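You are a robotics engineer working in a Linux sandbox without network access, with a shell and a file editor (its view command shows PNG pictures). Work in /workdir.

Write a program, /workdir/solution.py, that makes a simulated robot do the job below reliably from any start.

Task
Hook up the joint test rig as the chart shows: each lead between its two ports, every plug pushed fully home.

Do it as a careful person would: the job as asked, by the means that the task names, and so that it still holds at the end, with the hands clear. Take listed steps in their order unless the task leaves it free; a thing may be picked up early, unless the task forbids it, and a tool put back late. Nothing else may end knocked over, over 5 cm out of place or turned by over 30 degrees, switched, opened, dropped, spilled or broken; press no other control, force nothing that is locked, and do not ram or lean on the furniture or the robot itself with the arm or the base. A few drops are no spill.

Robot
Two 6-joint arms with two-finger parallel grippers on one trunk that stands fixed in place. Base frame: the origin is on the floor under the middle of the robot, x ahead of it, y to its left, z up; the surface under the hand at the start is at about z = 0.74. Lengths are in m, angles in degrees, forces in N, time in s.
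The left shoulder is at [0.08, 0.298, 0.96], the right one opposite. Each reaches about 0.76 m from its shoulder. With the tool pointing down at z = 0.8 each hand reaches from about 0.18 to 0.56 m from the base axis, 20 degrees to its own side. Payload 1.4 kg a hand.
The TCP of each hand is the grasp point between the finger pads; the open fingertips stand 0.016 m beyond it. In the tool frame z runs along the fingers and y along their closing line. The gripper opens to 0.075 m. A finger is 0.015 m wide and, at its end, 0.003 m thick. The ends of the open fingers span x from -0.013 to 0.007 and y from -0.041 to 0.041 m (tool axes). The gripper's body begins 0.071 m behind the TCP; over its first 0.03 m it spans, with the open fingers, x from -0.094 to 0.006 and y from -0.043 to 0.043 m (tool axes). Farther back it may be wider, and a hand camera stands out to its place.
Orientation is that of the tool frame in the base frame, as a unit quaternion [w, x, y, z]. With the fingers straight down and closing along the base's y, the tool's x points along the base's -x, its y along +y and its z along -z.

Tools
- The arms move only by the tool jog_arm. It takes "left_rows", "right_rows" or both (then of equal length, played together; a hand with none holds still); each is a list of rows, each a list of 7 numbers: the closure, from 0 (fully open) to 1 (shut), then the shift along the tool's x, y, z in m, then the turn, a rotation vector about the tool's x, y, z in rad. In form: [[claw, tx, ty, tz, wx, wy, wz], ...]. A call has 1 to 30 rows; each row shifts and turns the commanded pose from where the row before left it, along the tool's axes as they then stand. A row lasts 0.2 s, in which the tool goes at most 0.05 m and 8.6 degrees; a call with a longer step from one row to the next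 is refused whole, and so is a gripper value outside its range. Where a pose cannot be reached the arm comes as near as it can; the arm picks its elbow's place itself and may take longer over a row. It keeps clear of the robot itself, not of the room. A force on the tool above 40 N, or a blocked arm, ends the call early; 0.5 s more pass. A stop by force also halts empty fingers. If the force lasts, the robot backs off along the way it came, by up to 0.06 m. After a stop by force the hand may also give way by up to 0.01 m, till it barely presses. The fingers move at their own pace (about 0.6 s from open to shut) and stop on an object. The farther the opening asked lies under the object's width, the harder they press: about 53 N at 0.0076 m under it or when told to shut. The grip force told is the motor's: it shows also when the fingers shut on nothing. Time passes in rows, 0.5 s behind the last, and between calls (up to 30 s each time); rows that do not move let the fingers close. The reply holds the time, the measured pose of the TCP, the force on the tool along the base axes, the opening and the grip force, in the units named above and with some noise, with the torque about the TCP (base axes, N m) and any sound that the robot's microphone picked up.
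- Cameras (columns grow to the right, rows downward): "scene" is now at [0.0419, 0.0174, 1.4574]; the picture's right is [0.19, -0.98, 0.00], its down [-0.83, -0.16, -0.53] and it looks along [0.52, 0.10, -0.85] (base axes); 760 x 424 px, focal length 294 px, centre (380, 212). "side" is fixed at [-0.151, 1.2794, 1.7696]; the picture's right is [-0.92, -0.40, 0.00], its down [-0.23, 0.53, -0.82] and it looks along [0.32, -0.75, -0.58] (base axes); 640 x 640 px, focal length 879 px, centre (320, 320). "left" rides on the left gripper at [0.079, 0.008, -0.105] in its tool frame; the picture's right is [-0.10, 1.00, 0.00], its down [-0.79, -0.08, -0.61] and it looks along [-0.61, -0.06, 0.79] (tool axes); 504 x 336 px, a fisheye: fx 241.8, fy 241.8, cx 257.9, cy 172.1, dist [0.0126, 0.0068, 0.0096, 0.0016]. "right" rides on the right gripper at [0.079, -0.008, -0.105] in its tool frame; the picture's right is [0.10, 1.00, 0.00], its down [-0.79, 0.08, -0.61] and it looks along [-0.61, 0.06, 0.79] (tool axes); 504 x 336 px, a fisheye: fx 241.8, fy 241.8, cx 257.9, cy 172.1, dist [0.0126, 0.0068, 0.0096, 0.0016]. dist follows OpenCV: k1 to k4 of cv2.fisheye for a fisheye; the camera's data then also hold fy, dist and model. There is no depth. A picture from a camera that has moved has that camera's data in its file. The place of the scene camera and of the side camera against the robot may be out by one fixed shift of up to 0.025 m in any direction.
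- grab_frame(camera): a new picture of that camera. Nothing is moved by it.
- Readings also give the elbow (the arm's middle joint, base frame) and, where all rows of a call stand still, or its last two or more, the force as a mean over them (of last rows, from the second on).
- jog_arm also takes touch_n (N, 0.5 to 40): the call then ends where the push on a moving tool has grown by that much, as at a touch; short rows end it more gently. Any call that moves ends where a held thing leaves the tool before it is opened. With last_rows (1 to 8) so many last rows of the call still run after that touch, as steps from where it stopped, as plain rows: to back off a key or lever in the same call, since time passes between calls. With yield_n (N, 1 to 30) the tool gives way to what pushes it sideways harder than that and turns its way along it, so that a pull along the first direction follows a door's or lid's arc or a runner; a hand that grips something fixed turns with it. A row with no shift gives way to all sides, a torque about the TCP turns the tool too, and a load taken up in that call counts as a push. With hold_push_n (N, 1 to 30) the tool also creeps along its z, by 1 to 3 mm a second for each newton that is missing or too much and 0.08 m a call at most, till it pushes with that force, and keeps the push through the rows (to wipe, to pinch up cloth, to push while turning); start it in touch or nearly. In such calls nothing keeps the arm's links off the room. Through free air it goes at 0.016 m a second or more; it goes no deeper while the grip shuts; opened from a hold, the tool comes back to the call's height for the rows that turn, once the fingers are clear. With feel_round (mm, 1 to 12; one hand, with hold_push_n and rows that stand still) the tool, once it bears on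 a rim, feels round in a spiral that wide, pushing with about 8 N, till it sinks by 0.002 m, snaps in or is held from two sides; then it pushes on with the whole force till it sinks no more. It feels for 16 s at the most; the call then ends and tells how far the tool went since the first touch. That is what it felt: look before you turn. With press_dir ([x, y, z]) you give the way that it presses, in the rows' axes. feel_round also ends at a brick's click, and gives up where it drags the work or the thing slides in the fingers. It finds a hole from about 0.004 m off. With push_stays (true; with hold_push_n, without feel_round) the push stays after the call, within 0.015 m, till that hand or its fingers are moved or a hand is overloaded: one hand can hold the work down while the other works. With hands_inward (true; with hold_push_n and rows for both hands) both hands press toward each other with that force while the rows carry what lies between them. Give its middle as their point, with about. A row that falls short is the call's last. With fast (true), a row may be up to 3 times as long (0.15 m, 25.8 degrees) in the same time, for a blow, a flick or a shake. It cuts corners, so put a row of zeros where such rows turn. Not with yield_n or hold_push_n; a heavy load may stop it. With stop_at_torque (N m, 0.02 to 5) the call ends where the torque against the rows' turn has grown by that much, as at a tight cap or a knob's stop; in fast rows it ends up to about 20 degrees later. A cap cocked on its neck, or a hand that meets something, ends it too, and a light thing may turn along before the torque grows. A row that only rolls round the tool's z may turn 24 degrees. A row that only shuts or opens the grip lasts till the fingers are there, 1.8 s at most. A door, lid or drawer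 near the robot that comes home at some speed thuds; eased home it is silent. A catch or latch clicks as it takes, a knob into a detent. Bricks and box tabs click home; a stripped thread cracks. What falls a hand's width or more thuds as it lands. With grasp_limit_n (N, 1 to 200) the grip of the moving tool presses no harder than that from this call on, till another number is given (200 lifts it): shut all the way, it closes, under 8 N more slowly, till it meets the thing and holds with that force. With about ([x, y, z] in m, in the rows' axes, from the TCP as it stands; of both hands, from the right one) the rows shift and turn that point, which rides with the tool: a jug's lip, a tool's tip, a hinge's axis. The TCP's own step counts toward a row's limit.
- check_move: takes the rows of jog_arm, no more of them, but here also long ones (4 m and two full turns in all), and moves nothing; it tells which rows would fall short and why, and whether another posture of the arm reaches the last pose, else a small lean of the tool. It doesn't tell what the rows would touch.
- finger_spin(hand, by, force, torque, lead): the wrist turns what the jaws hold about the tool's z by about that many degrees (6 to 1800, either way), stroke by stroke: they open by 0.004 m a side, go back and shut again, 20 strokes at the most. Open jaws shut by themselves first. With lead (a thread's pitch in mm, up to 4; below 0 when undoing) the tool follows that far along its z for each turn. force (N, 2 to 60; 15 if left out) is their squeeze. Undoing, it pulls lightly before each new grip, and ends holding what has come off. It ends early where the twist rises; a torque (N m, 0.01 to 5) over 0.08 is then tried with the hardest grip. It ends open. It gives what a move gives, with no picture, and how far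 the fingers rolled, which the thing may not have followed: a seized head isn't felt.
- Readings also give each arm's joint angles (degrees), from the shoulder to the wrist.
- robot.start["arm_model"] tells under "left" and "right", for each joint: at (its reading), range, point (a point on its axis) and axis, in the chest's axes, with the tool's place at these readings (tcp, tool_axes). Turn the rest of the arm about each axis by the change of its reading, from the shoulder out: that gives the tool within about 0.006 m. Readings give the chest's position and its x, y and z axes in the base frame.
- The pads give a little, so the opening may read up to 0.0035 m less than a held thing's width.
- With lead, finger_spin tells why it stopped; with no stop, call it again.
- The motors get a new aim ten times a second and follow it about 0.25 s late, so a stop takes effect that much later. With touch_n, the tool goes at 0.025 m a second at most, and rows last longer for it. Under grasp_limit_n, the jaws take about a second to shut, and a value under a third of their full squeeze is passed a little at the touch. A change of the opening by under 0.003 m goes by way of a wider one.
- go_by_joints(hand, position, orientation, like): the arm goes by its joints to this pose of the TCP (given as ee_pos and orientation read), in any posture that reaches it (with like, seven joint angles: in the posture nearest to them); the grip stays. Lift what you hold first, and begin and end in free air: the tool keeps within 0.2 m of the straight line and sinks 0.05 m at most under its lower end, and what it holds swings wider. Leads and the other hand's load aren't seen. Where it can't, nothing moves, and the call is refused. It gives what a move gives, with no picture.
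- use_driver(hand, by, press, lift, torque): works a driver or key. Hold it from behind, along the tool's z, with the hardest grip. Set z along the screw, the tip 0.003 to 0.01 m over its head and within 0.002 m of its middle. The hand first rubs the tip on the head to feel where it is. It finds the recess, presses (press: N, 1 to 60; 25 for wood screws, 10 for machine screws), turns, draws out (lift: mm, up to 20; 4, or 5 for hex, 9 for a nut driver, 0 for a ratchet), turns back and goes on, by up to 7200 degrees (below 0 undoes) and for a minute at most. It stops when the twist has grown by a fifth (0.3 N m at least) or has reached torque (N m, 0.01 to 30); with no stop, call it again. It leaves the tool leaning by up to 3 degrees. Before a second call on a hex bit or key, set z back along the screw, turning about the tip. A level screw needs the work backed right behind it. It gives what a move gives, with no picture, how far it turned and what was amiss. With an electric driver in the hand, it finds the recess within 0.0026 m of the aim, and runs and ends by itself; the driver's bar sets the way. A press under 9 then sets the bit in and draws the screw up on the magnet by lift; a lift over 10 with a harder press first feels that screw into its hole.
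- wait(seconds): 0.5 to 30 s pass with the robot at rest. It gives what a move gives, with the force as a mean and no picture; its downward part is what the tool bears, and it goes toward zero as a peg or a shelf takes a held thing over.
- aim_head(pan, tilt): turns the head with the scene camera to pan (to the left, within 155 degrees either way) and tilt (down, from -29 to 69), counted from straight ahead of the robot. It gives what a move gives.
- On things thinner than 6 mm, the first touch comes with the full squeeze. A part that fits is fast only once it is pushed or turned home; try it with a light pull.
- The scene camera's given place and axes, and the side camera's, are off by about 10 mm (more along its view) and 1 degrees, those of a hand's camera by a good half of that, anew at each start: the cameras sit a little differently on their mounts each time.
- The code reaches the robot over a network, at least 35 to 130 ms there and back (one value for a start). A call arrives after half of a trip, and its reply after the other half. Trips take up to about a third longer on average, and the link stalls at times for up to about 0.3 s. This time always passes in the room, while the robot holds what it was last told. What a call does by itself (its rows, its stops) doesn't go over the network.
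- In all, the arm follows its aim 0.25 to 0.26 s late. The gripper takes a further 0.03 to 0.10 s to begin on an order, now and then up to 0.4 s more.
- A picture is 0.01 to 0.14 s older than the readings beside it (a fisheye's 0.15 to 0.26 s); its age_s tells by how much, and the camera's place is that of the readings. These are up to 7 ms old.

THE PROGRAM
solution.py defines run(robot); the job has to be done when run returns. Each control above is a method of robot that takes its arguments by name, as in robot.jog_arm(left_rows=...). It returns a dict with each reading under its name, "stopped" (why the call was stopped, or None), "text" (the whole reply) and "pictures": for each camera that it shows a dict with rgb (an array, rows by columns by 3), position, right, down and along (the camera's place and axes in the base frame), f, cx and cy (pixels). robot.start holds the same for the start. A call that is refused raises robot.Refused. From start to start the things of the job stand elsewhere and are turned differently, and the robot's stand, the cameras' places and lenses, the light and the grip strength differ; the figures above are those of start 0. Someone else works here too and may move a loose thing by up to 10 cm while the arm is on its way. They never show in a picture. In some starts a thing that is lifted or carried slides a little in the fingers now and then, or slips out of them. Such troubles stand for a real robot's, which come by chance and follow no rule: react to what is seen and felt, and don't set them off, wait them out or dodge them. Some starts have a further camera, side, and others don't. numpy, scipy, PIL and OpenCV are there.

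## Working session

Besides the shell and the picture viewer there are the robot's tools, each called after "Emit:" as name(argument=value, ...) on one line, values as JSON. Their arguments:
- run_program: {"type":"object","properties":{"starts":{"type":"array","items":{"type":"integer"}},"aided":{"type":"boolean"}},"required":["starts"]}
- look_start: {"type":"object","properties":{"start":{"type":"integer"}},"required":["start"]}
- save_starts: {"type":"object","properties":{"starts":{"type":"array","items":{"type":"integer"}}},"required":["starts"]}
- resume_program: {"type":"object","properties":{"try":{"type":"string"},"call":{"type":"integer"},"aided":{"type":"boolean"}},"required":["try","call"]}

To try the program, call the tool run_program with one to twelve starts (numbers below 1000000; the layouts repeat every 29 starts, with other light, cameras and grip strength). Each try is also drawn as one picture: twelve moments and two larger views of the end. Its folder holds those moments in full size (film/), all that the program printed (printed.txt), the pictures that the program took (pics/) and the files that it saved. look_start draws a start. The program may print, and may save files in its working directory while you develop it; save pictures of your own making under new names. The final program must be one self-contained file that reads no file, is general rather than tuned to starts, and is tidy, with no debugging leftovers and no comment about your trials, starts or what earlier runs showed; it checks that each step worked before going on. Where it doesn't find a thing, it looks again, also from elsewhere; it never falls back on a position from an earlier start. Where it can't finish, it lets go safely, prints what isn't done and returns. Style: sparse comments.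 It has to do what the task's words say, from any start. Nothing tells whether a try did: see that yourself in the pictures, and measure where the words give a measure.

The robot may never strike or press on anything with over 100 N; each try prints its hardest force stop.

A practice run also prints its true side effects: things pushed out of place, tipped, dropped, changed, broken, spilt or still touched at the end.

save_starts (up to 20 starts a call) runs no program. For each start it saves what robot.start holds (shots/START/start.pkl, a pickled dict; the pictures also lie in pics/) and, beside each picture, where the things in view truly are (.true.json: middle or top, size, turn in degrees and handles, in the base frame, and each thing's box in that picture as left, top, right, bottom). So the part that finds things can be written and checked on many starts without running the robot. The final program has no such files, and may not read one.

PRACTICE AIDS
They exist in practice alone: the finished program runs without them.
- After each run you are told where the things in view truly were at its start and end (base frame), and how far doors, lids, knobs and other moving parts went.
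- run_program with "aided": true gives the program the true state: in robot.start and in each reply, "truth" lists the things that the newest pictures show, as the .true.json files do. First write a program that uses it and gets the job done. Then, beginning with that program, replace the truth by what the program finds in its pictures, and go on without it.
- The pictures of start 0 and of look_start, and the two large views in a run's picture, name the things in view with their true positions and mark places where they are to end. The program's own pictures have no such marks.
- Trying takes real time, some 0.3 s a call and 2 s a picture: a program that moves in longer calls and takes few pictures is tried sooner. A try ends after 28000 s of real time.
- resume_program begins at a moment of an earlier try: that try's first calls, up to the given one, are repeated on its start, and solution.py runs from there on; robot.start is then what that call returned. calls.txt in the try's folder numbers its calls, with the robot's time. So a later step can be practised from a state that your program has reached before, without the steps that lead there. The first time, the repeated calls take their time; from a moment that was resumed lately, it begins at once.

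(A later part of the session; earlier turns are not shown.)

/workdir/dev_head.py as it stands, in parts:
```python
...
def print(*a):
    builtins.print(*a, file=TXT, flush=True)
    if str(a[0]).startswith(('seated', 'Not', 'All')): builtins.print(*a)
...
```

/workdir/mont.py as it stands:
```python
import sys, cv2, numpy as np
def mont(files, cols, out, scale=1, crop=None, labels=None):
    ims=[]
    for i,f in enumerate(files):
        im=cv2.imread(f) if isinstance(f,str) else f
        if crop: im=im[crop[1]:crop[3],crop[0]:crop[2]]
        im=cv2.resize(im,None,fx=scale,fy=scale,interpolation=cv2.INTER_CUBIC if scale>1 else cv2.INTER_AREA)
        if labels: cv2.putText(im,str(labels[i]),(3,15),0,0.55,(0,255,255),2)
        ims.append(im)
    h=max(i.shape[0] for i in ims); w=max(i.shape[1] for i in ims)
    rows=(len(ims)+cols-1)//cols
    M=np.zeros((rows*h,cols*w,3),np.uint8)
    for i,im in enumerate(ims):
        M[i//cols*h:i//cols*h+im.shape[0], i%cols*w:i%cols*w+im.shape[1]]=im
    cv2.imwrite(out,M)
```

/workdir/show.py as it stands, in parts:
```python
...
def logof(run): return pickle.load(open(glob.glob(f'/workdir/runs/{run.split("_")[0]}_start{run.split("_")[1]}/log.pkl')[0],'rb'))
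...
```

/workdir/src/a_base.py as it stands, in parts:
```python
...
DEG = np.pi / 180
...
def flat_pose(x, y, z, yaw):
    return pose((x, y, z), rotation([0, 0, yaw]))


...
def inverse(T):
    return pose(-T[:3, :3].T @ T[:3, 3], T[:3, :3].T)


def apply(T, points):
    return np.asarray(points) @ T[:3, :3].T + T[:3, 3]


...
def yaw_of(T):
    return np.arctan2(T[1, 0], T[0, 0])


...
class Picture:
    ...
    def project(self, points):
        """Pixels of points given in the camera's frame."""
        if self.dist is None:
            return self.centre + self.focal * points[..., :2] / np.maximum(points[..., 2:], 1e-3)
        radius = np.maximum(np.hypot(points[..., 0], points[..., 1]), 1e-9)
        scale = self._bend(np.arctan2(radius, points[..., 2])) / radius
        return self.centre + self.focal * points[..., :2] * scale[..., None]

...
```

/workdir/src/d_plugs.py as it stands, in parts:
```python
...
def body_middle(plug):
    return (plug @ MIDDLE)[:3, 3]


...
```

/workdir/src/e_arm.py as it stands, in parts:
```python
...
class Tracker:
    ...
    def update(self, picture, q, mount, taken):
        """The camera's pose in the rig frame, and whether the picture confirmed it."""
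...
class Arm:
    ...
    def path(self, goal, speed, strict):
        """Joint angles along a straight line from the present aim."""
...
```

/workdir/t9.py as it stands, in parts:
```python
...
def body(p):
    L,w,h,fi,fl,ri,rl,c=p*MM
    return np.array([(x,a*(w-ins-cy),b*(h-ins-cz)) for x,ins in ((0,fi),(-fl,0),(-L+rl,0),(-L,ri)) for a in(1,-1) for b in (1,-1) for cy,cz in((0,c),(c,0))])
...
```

View /workdir/v/b.png

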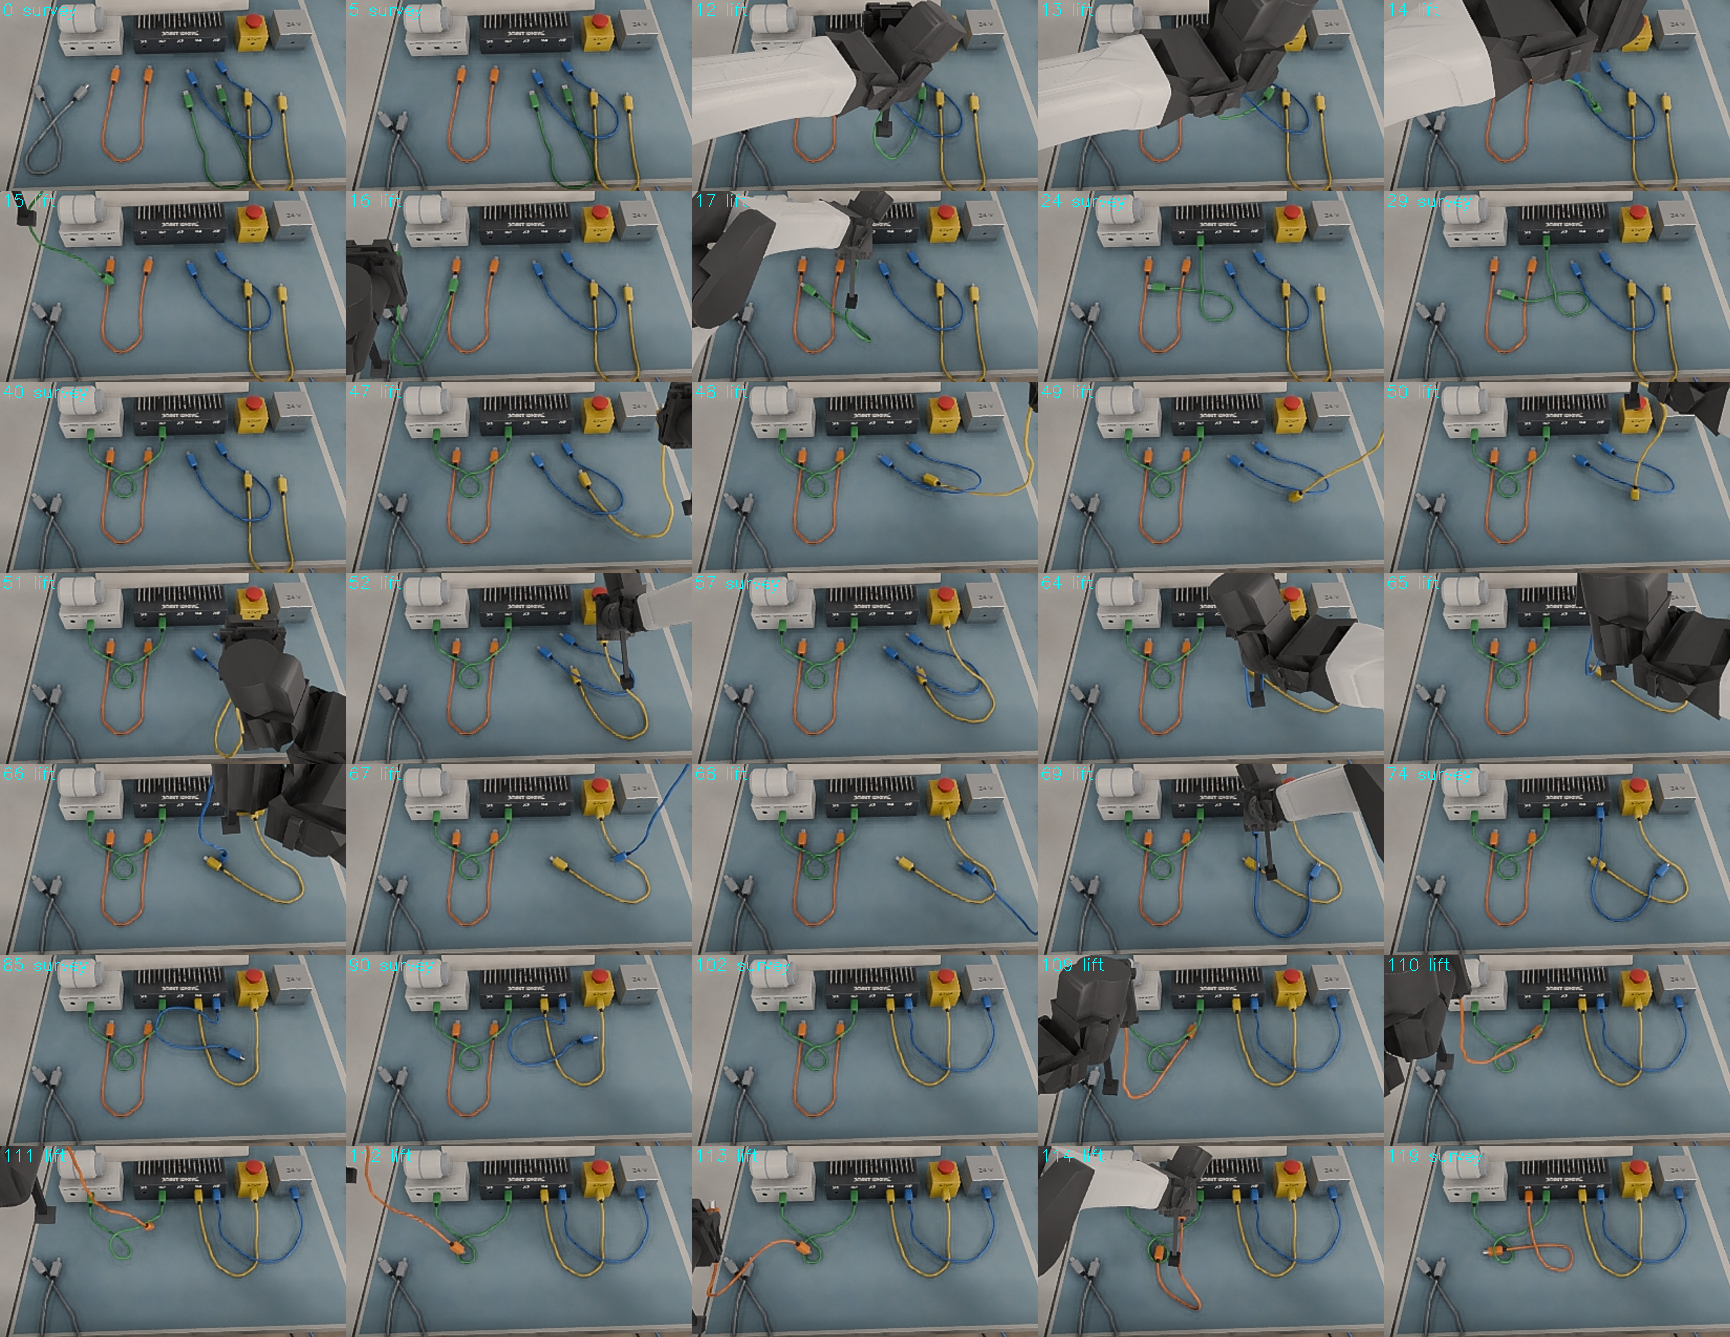

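View /workdir/v/a.png

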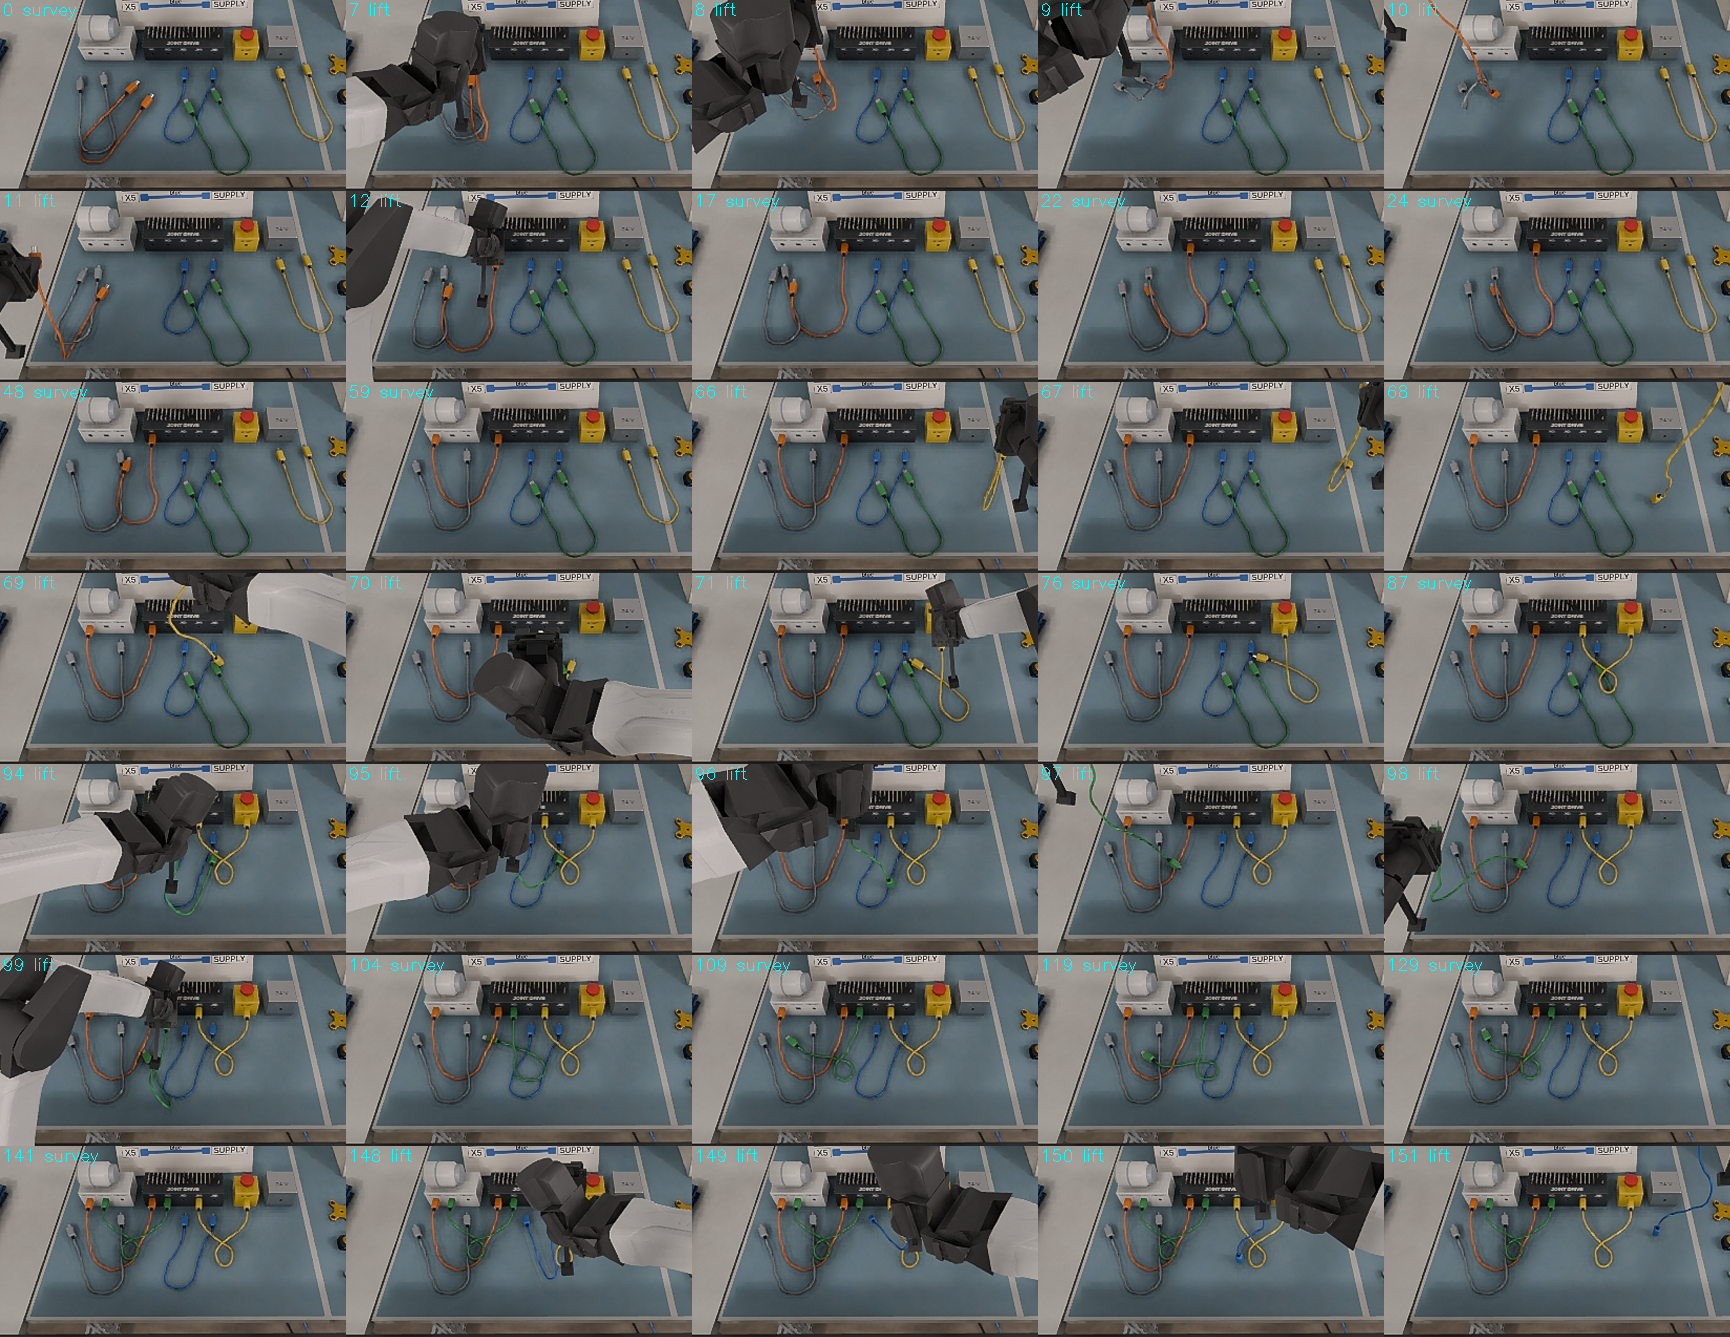

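```bash
cd /workdir && python - <<'EOF'
from show import *
RIG={0:(.55,.109),1:(.55,.109),4:(.55,-.041),5:(.5,.009),6:(.55,.009),16:(.55,.059)}
for s in (1,4,6,16):
    L=logof(f'019_{s}'); ks=[k for k,e in enumerate(L) if e['tag']=='lift']
    for j in range(0,len(ks),6):
        col=L[ks[j]-1]['colour']; A=L[ks[j]-1]['plug']
        e0=[e for e in L[:ks[j]] if e['tag']=='survey'][-1]
        ps=[p for c,p in e0['loose'] if c==col]; other=max(ps,key=lambda p:np.linalg.norm(p[:3,3]-A[:3,3]))
        side='L' if (inverse(A)@other)[1,3]<0 else 'R'
        out=[]
        for k in ks[j+1:j+6]:
            t=[x for x in L[k]['truth'] if x['name']==col+' plug']; t.sort(key=lambda x:x['centre'][2])
            out.append(' '.join(str(np.round((np.array(x['centre'])-[*RIG[s],.74])*1e3).astype(int)) for x in t))
        print(s,col,side,' | '.join(out))
print(L[ks[0]]['truth'][1])
EOF
grep -A32 -m1 'left green ENCODER' runs/019_start5/log.txt | cut -c1-170
```

```text
1 blue R [-71  85  10] [-138  -23  349] | [-167   27   21] [-134  -26  445] | [-111 -167   20] [ -44 -194  412] | [-129 -158    9] [-205 -192  258] | [-118 -165    8] [-61 -86  34]
1 orange L [-123    2   15] [-139  157  354] | [-186  119   22] [-135  156  444] | [-130  209   22] [-48 259 418] | [-149  204    9] [-206  259  266] | [-165  250    9] [-62  89  32]
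1 grey L [-188  176   12] [-140  275  349] | [-206  195   21] [-134  276  444] | [-142    3   22] [-45   3 417] | [-144  -19   10] [-205    3  263] | [-160  -44   11] [-62 175  34]
1 green L [-136 -120   15] [-138   -1  351] | [-168  -21   22] [-134   -4  447] | [-123  138   22] [-21 229 417] | [-123  138   22] [-207  230  269] | [-123  138   22] [-60  44  33]
1 yellow R [-157 -204   12] [-139 -286  350] | [-188 -228   21] [-135 -283  440] | [-174 -200   19] [-45 -39 412] | [-166 -201   13] [-207  -40  261] | [-181 -219    9] [ -60 -182   35]
4 green L [-130 -114   11] [-139  -10  352] | [-173  -65   22] [-139   -9  448] | [-117  170   22] [-55 219 423] | [-125  172   18] [-210  218  266] | [-134  153    9] [-60  43  36]
4 yellow R [-141 -126   11] [-141 -232  353] | [-191 -160   21] [-136 -230  444] | [-184 -149   22] [-48 -74 419] | [-179 -133    9] [-207  -73  265] | [-150 -105    8] [ -63 -181   33]
4 blue L [ -49 -108   16] [-138  -36  351] | [-139  -92   22] [-136  -35  446] | [-138 -208   19] [ -48 -280  420] | [-159 -209   11] [-207 -279  268] | [-166 -215    9] [-61 -86  33]
4 orange L [-78  67  12] [-144  172  352] | [-95  77  21] [-140  170  445] | [-152  159   21] [-53 259 416] | [-152  159   21] [-213  261  266] | [-152  140    9] [-63  88  35]
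6 yellow L [ -72 -351   13] [-135 -257  351] | [-169 -291   21] [-129 -255  441] | [-115  -92   21] [-44 -38 417] | [-115  -92   21] [-204  -39  261] | [-119 -101    9] [ -62 -181   31]
6 blue R [-83 121  10] [-135   46  351] | [-192   79   22] [-133   45  449] | [-164 -277   21] [ -47 -274  425] | [-184 -255   10] [-204 -279  268] | [-173 -240   12] [-58 -86  37]
6 orange R [-159  169   15] [-138   79  353] | [-183  117   22] [-136   76  448] | [-153  180   22] [-49 248 423] | [-184  173   12] [-208  248  270] | [-184  173   12] [-60  89  35]
6 green L [-117  -48   18] [-140  -23  352] | [-184  -80   33] [-136  -24  450] | [-129   91   21] [-49 155 423] | [-136   84   12] [-206  157  270] | [-133   83   10] [-59  44  35]
16 orange R [-74 161  12] [-138   88  350] | [-106  158   22] [-136   88  445] | [-131  187   22] [-49 250 418] | [-144  208    8] [-207  250  265] | [-140  212    9] [-62  90  31]
16 yellow L [ -89 -358   13] [-139 -277  353] | [-202 -241   22] [-136 -274  445] | [-113 -101   21] [-48 -42 420] | [-118 -119    9] [-207  -43  257] | [-112 -114    8] [ -60 -183   34]
16 green L [-122  -87   11] [-140  -10  348] | [-204  -46   22] [-138   -9  448] | [-150  116   23] [-51 220 418] | [-150  116   23] [-209  220  264] | [-147   93   10] [-59  44  34]
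16 blue R [-61   9  16] [-138  -83  351] | [-186  -54   22] [-135  -81  446] | [-105 -245   22] [ -50 -281  421] | [-125 -244   11] [-207 -280  266] | [-127 -229   10] [-59 -88  33]
{'name': 'orange plug', 'centre': [0.473, 0.218, 0.749], 'size': [0.017, 0.017, 0.044], 'yaw': -85.0, 'tilt': 90, 'foot_top_z': [0.74, 0.758]}
left green ENCODER [-98.3 159.2 8.3 0.0 0.0 41.0]
  49 c179 t315 sight s0.80 body 1.00 relief 0.00 plug [-96.2 158.7 6.4 -4.9 -0.2 40.3]
  grip 0 1.0 [0. 0. 0.]
  50 c181 t320 sight s0.95 body 0.92 relief 1.00 plug [-96.7 158.8 7.6 -4.0 1.4 40.7]
  51 c183 t322 sight s0.94 body 0.95 relief 1.00 plug [-97.1 158.4 8.2 -4.1 1.5 41.0]
  52 c187 t326 sight s0.83 body 0.91 relief 1.00 plug [-97.3 158.4 7.7 -3.5 1.4 41.2]
  creep 3 [0.09 1.39 1.31]
  creep 0.7 [ 0.66 -1.41  1.9 ]
  creep 0 [ 1.12 -2.23  1.98]
  creep 0 [ 0.11  3.02 -0.84]
  creep 0 [ 0.85 -0.63 -1.78]
  width 15.9
  53 c194 t334 refit s0.89 body 0.86 relief 1.00 change [0.0 -0.2 0.1 -0.1 0.3 -0.4]
  54 c194 t334 held s0.89 held [-0.9 -0.2 1.6 -0.1 0.2 -0.4] plug [-96.6 157.2 8.0 -0.1 1.6 41.0]
  55 c196 t339 held s0.94 held [-0.9 -0.2 1.6 -0.1 0.2 -0.4] plug [-43.5 219.4 33.0 -0.1 0.5 0.5]
  56 c201 t345 held s0.92 held [-0.9 -0.2 1.6 -0.1 0.2 -0.4] plug [-23.0 218.1 35.1 0.0 0.1 -0.1]
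  before [-13.75  -1.13   0.48]
  land [-11.43  -1.18  -0.09]
  57 c208 t355 held s0.92 held [-0.9 -0.2 1.6 -0.1 0.2 -0.4] plug [-11.5 218.4 34.4 -0.2 0.6 -0.4]
  58 c214 t363 held s0.94 held [-1.1 -0.2 1.7 -0.1 0.2 -0.4] plug [-19.6 215.7 35.1 -0.0 -0.1 -0.2]
  before [-14.38  -0.23  -0.66]
  land [-11.93   0.5   -0.19]
  59 c221 t373 held s0.94 held [-1.1 -0.2 1.7 -0.1 0.2 -0.4] plug [-11.6 220.6 34.5 0.3 1.0 -0.0]
  60 c227 t381 held s0.95 held [-1.1 -0.2 1.7 -0.1 0.2 -0.4] plug [-20.3 217.1 34.0 -0.0 -0.2 0.1]
  before [-15.24  -0.14  -1.61]
  land [-12.32   0.29  -2.08]
  61 c234 t391 held s0.94 held [-1.1 -0.2 1.7 -0.1 0.2 -0.4] plug [-12.0 220.0 31.3 0.1 1.0 -0.3]
  62 c240 t399 held s0.93 held [-0.9 -0.2 1.6 -0.1 0.2 -0.4] plug [-20.1 216.6 37.3 -0.2 -0.3 0.1]
  before [-15.86  -0.53  -0.36]
  land [-11.7    0.91   0.55]
  63 c247 t409 held s0.93 held [-0.9 -0.2 1.6 -0.1 0.2 -0.4] plug [-11.5 220.3 34.5 0.3 1.2 -0.0]
  64 c253 t417 held s0.93 held [-1.1 -0.2 1.7 -0.1 0.2 -0.4] plug [-20.9 218.8 35.9 -0.1 -0.1 0.2]
  before [-12.9    1.45   0.43]
```

```bash
cd /workdir && cat > t31.py <<'EOF'
from show import *
ims=[]
for run,n in (('019_5',3),('019_6',3),('019_4',2)):
    L=logof(run); c=0
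    for k,e in enumerate(L):
        if e['tag']=='sight' and e['colour']=='green' and L[k-1]['tag']=='survey' and c<n:
            c+=1
            for j in (k,k+1,k+3):
                e=L[j]; d=dict(e['data']); d['rgb']=cv2.imdecode(d['rgb'],1); pic=Picture(d)
                u=pic.project(apply(e['view'],[-.008,0,0])).astype(int); r=36
                im=cv2.resize(pic.raw[u[1]-r:u[1]+r,u[0]-r:u[0]+r,::-1][::-1,::-1],None,fx=3.6,fy=3.6,interpolation=cv2.INTER_CUBIC)
                t=min([x for x in e['truth'] if x['name']=='green plug'],key=lambda x:np.linalg.norm(np.array(x['centre'])-apply(flat_pose(*e['state'][:4]),body_middle(e['plug']))))
                cv2.putText(im,f"{run} {j} {t['yaw']-yaw_of(e['plug'])/DEG+90:.0f} {t['tilt']}",(2,15),0,.55,(255,255,0)); ims.append(im)
mont(ims,6,'v/a.png')
EOF
python t31.py
```

```text
(no output)
```

View /workdir/v/a.png

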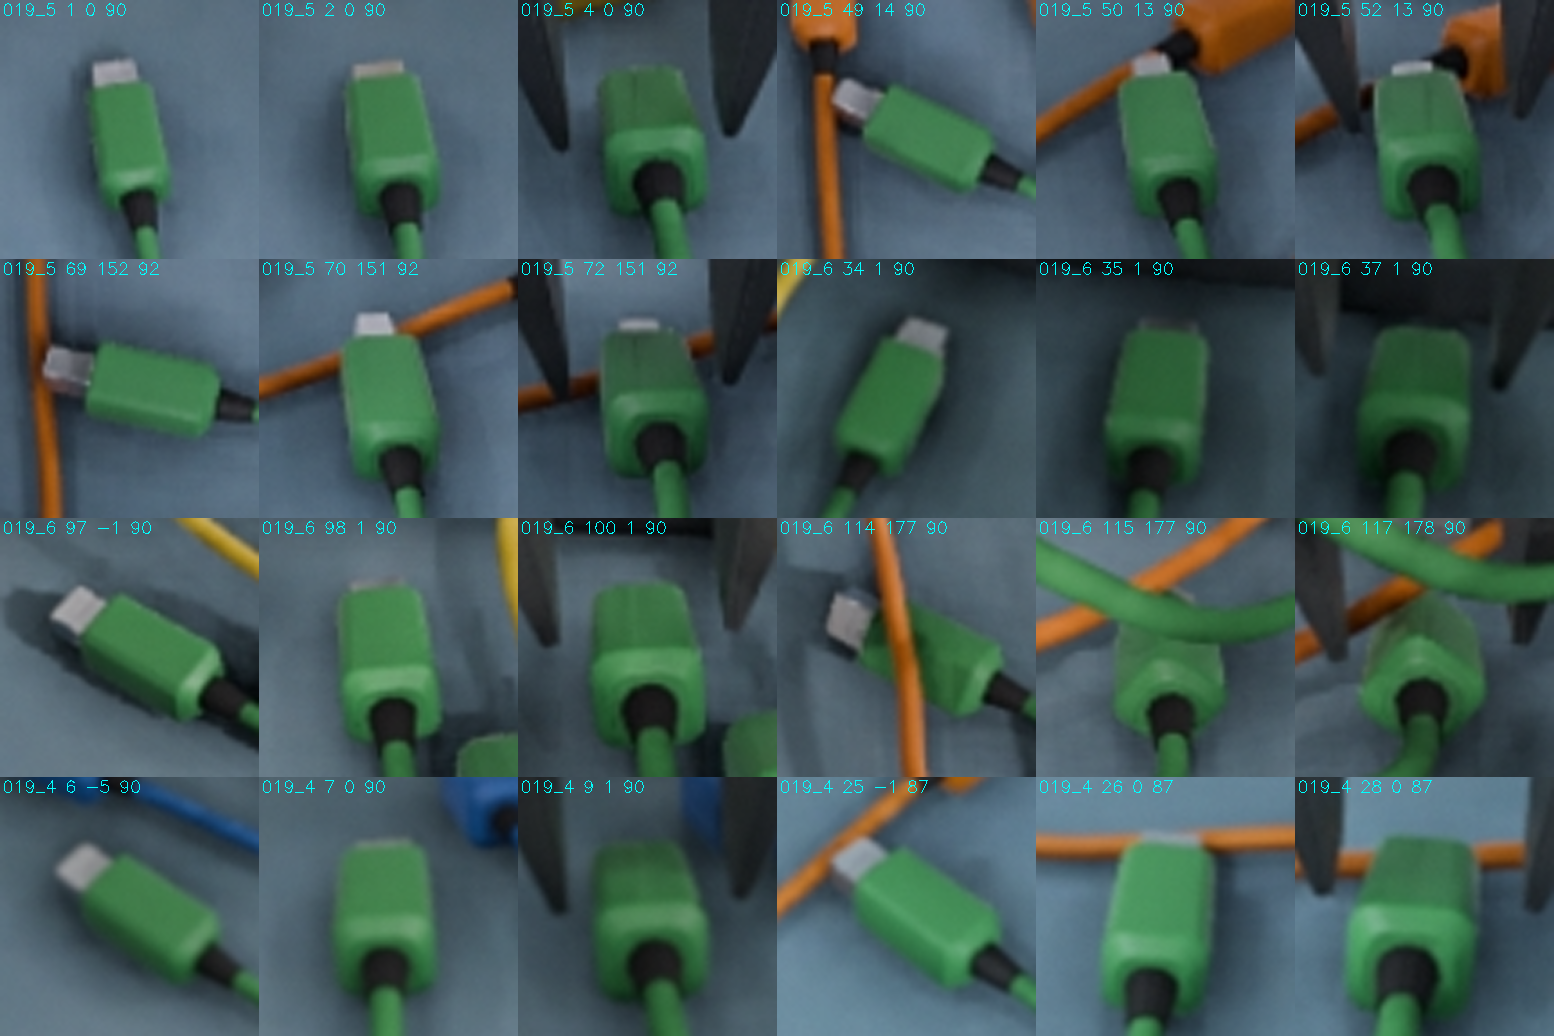

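```bash
mkdir -p /workdir/sim && cd /workdir/sim && cat > model.py <<'EOF'
"""My own offline toy model of the leads (rig frame), for trying carrying strategies."""
import mujoco, numpy as np, cv2, sys
sys.path.insert(0,'/workdir')
from scipy.spatial.transform import Rotation as R
from mont import mont
MM=1e-3; DEG=np.pi/180
PORTS={'MOTOR':.265,'ENCODER':.22,'BRAKE':.175,'X1':.088,'X2':.044,'X3':0.,'X4':-.044,'X5':-.088,'STOP':-.1802,'SUPPLY':-.281}
CHART={'orange':('MOTOR','X1'),'green':('ENCODER','X2'),'grey':('BRAKE','X3'),'yellow':('X4','STOP'),'blue':('X5','SUPPLY')}
RGB={'orange':(26,128,230),'green':(62,160,48),'grey':(190,190,190),'yellow':(28,206,230),'blue':(230,110,40)}
P=dict(N=15,L=.39,k=.004,kt=.003,w=.03,mp=.008,f=1.,mu=.6,muc=.4,damp=.02,fl=0.)
def u_shape(width=.078,bulge=0.):
    r=width/2-bulge; leg=(P['L']-np.pi*r)/2
    s=np.linspace(0,1,200); pts=[np.c_[-leg*s,width/2-bulge*s],np.c_[-leg-r*np.sin(np.pi*s),r*np.cos(np.pi*s)],np.c_[-leg*(1-s),-width/2+bulge*(1-s)]]
    p=np.vstack(pts); d=np.r_[0,np.cumsum(np.linalg.norm(np.diff(p,axis=0),axis=1))]; t=np.linspace(0,d[-1],P['N']+1)
    return np.c_[np.interp(t,d,p[:,0]),np.interp(t,d,p[:,1])]
def plug_geoms(sign):
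    # body frame: origin at the rear face, cable direction +x; sign=-1: nose toward -x
    return f'''<geom type="mesh" mesh="oct" pos="{sign*.0155} 0 0" mass="{P['mp']}" friction="{P['muc']}"/><geom type="box" size=".006 .005 .004" pos="{sign*.037} 0 0" mass="0.0005" friction="{P['muc']}"/>'''
def build(leads):
    """leads: [(colour, x, y, yaw, z, shape)], x,y between the rear faces. End 0 = left plug."""
    a,b=.00835,.00595; verts=' '.join(f'{x} {y} {z}' for x in(-.0155,.0155) for y,z in[(a,b),(b,a),(-b,a),(-a,b),(-a,-b),(-b,-a),(b,-a),(a,-b)])
    x=f'<mujoco><option timestep="0.002" integrator="implicitfast" cone="elliptic" impratio="3" iterations="20" jacobian="sparse"/><default><geom solref=".005 1"/></default><asset><mesh name="oct" vertex="{verts}"/></asset><worldbody>'
    x+=f'<geom type="box" size=".4 1 .02" pos=".07 0 -.02" friction="{P["mu"]}"/><geom type="box" size=".04 .31 .032" pos=".0525 -.015 .032"/>'
    eq=''; bends=[]
    for c,X,Y,yaw,z,sh in leads:
        p=sh@R.from_euler('z',yaw).as_matrix()[:2,:2].T+(X,Y); d=np.diff(p,axis=0); l=np.linalg.norm(d,axis=1); h=np.unwrap(np.r_[yaw+np.pi,np.arctan2(d[:,1],d[:,0]),yaw]); dh=np.diff(h); bends.append(dh)
        x+=f'<body name="{c}m0" mocap="true"/><body name="{c}m1" mocap="true"/><body name="{c}0" pos="{p[0,0]} {p[0,1]} {z}" euler="0 0 {h[0]/DEG}"><freejoint/>'+plug_geoms(-1)
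        for i in range(len(l)+1):
            k=P['k']*(2 if i in(0,len(l)) else 1); last=i==len(l)
            x+=f'<body name="{c}{"1" if last else "s%d"%i}" pos="{l[i-1] if i else 0} 0 0" euler="0 0 {P["f"]*dh[i]/DEG}"><joint type="ball" stiffness="{k}" damping="{P["damp"]*P["k"]}" armature="2e-7" frictionloss="{P["fl"]}"/>'
            x+=plug_geoms(1) if last else f'<geom type="capsule" size=".0025" fromto="0 0 0 {l[i]} 0 0" mass="{P["w"]*l[i]}" friction="{P["muc"]}"/>'
        x+='</body>'*(len(l)+2)
        eq+=''.join(f'<weld name="{c}w{e}" body1="{c}m{e}" body2="{c}{e}" relpose="-.031 0 0 {"0 0 0 1" if e==0 else "1 0 0 0"}" active="false" solref=".01 1" torquescale=".05"/>' for e in(0,1))
    m=mujoco.MjModel.from_xml_string(x+f'</worldbody><equality>{eq}</equality></mujoco>'); d=mujoco.MjData(m)
    for (c,*_),dh in zip(leads,bends):
        a=m.jnt_qposadr[m.body(c+'0').jntadr[0]]+7
        for i,v in enumerate(dh): v*=(1-P['f'])/2; d.qpos[a+4*i:a+4*i+4]=np.cos(v),0,0,np.sin(v)
    return m,d
def T(x,y,z,yaw=0,pitch=0,roll=0):
    M=np.eye(4); M[:3,:3]=R.from_euler('xyz',[roll,-pitch,yaw],degrees=True).as_matrix(); M[:3,3]=x,y,z; return M
class World:
    def __init__(s,leads):
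        s.m,s.d=build(leads); s.colours=[l[0] for l in leads]; s.film=[]; s.peak=0; s.run(.6)
    def run(s,t): mujoco.mj_step(s.m,s.d,int(t/.002))
    def plug(s,c,e):
        b=s.d.body(f'{c}{e}'); M=np.eye(4); M[:3,:3]=b.xmat.reshape(3,3)@(np.diag([-1,-1,1]) if e==0 else np.eye(3)); M[:3,3]=b.xpos+M[:3,0]*.031; return M
    def nodes(s,c): return np.array([s.d.body(f'{c}s{i}').xpos for i in range(P['N'])]+[s.d.body(c+'1').xpos])
    def put(s,c,e,M):
        i=s.m.body(f'{c}m{e}').mocapid[0]; s.d.mocap_pos[i]=M[:3,3]; s.d.mocap_quat[i]=np.roll(R.from_matrix(M[:3,:3]@s.spin).as_quat(),1); s.at=M
    def grab(s,c,e):
        M=s.plug(c,e); roll=R.from_matrix(M[:3,:3]).as_euler('xyz')[0]; s.spin=R.from_euler('x',np.round(roll/(45*DEG))*45*DEG).as_matrix()
        M[:3,:3]=M[:3,:3]@s.spin.T; s.held=c,e; s.put(c,e,M); s.d.eq_active[s.m.equality(f'{c}w{e}').id]=1
    def release(s): s.d.eq_active[s.m.equality('%sw%d'%s.held).id]=0; s.run(.6)
    def move(s,*goals,speed=.12):
        for G in goals:
            A=s.at; v=R.from_matrix(A[:3,:3].T@G[:3,:3]).as_rotvec(); n=int(max(np.linalg.norm(G[:3,3]-A[:3,3])/speed,np.linalg.norm(v)/.8)/.02)+1
            for t in np.arange(1,n+1)/n:
                M=np.eye(4); M[:3,3]=A[:3,3]+t*(G-A)[:3,3]; M[:3,:3]=A[:3,:3]@R.from_rotvec(v*t).as_matrix(); s.put(*s.held,M); s.run(.02)
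    def state(s,c,e):
        M=s.plug(c,e); return np.round(np.r_[(M[:3,3]-.0155*M[:3,0])*1e3,R.from_matrix(M[:3,:3]).as_euler('xyz',degrees=True)]).astype(int)
    def snap(s,txt=''):
        im=np.full((210,400,3),(110,100,85),np.uint8); px=lambda p:(int((200-(p[1]-.04)*480)*8),int((25-p[0]*480)*8))
        cv2.rectangle(im,(0,0),(400,25),(60,60,60),-1); cv2.line(im,(0,183),(400,183),(0,0,0)); it=[]
        for y in PORTS.values(): cv2.circle(im,px((.01,y)),16,(255,255,255),1,cv2.LINE_AA,3)
        for c in s.colours:
            n=s.nodes(c); n=np.array([a+(b-a)*t for a,b in zip(n,n[1:]) for t in(0,.33,.66)]+[n[-1]])
            it+=[((a[2]+b[2])/2,a,b,c,2) for a,b in zip(n,n[1:])]
            for e in(0,1):
                M=s.plug(c,e); it+=[(M[2,3],M[:3,3]-.004*M[:3,0],M[:3,3]-.027*M[:3,0],c,7),(M[2,3]-.001,M[:3,3],M[:3,3]+.012*M[:3,0],None,3)]
        for z,a,b,c,w in sorted(it,key=lambda i:i[0]): cv2.line(im,px(a),px(b),RGB.get(c,(255,255,255)),w,cv2.LINE_AA,3)
        cv2.putText(im,txt,(2,203),0,.45,(255,255,255)); s.film.append(im)
def show(ims,cols=4): mont(ims,cols,'/workdir/v/a.png')
EOF
cat > c1.py <<'EOF'
from model import *
import time
ims=[]
for kw in (dict(k=.001),dict(k=.002),dict(k=.004),dict(k=.002,f=.5),dict(k=.001,mp=.004),dict(k=.002,mp=.015)):
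    P.update(k=.002,f=1,mp=.008); P.update(kw); t=time.time()
    # start 16 orange: right plug up, land, X1
    w=World([('orange',-.145,.125,-30*DEG,.009,u_shape())]); w.grab('orange',1); a=w.at
    w.move(T(*a[:2,3],.09,-30),T(-.12,.087,.25,0,30),T(-.128,.088,.36,0,45)); o=[w.state('orange',0)]
    w.move(T(-.126,.088,.457,0,50)); o+=[w.state('orange',0)]
    w.move(T(-.039,.25,.457,0,50),T(-.039,.25,.43,0,50)); w.run(1); o+=[w.state('orange',0)]
    w.move(T(-.05,.25,.405,0,50),T(-.11,.25,.36,0,50),T(-.19,.25,.27,0,40)); o+=[w.state('orange',0)]
    w.move(T(-.19,.185,.2,0,25),T(-.13,.088,.12,0,10),T(-.06,.088,.06),T(-.04,.088,.035),T(0,.088,.035)); o+=[w.state('orange',0)]; w.snap(str(kw))
    print(kw,*o,round(time.time()-t,1)); ims+=w.film
    # start 5 green: left plug to X2, then right plug to ENCODER (crossed)
    w=World([('green',-.135,-.13,-30*DEG,.009,u_shape())]); w.grab('green',0); a=w.at
    w.move(T(*a[:2,3],.1,-30),T(-.05,.044,.1),T(-.04,.044,.035),T(0,.044,.035)); print('   drag',w.state('green',1)); w.snap()
    w.grab('green',1); a=w.at; w.move(T(*a[:2,3],.1,-60),T(-.05,.22,.1),T(-.04,.22,.035),T(0,.22,.035)); w.snap(); ims+=w.film
    w=World([('grey',-.135,.25,10*DEG,.009,u_shape())]); w.grab('grey',1); a=w.at
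    w.move(T(*a[:2,3],.1,10),T(-.05,.0,.1),T(-.04,.0,.035),T(0,.0,.035)); w.grab('grey',0); a=w.at; w.move(T(*a[:2,3],.1,60),T(-.05,.175,.1),T(-.04,.175,.035),T(0,.175,.035)); w.snap(); ims+=w.film
show(ims)
EOF
python c1.py
```

```text
{'k': 0.001} [-112  151    8    0    0  -30] [ -97  136   35 -111   79   -3] [ -88  241   19   90   32 -179] [ -75  234    8   90    0 -124] [-70 233   8  90   0 -99] 3.0
   drag [-140 -172    8    0    0  -29]
{'k': 0.002} [-106  156    8    0    0    8] [-108  147   37  -85   88   36] [ -96  208   20    0   38 -128] [-76 213   8   0   0 -37] [-75 214   8   0   0 -34] 3.1
   drag [-140 -172    8    0    0  -30]
{'k': 0.004} [-116  185    9  -90    4   59] [-133  147   36  -45   80   92] [ -68  187   25  -90   52 -102] [-82 196   8 -90   0 -43] [-92 184   8   0   0 -42] 3.0
   drag [-141 -173    8    0    0  -36]
{'k': 0.002, 'f': 0.5} [-107  157    8    0    0    4] [-100  144   37 -133   84    4] [ -94  209   19    0   35 -132] [-76 211   8   0   0 -61] [-75 211   8   0   0 -55] 3.4
   drag [-140 -172    8    0    0  -28]
{'k': 0.001, 'mp': 0.004} [-106  162    8    0    0   19] [-108  138   34 -149   83   15] [ -86  217   19    0   34 -124] [-68 222   8   0   0 -57] [-68 223   8   0   0 -54] 3.6
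   drag [-140 -172    8    0    0  -28]
{'k': 0.002, 'mp': 0.015} [-112  151    8    0    0  -29] [-102  138   35  -72   85   47] [-100  223   22 -180   43   49] [-107  215    8 -180    0   48] [-107  215    8  180    0   46] 3.2
   drag [-141 -172    8    0    0  -30]
```

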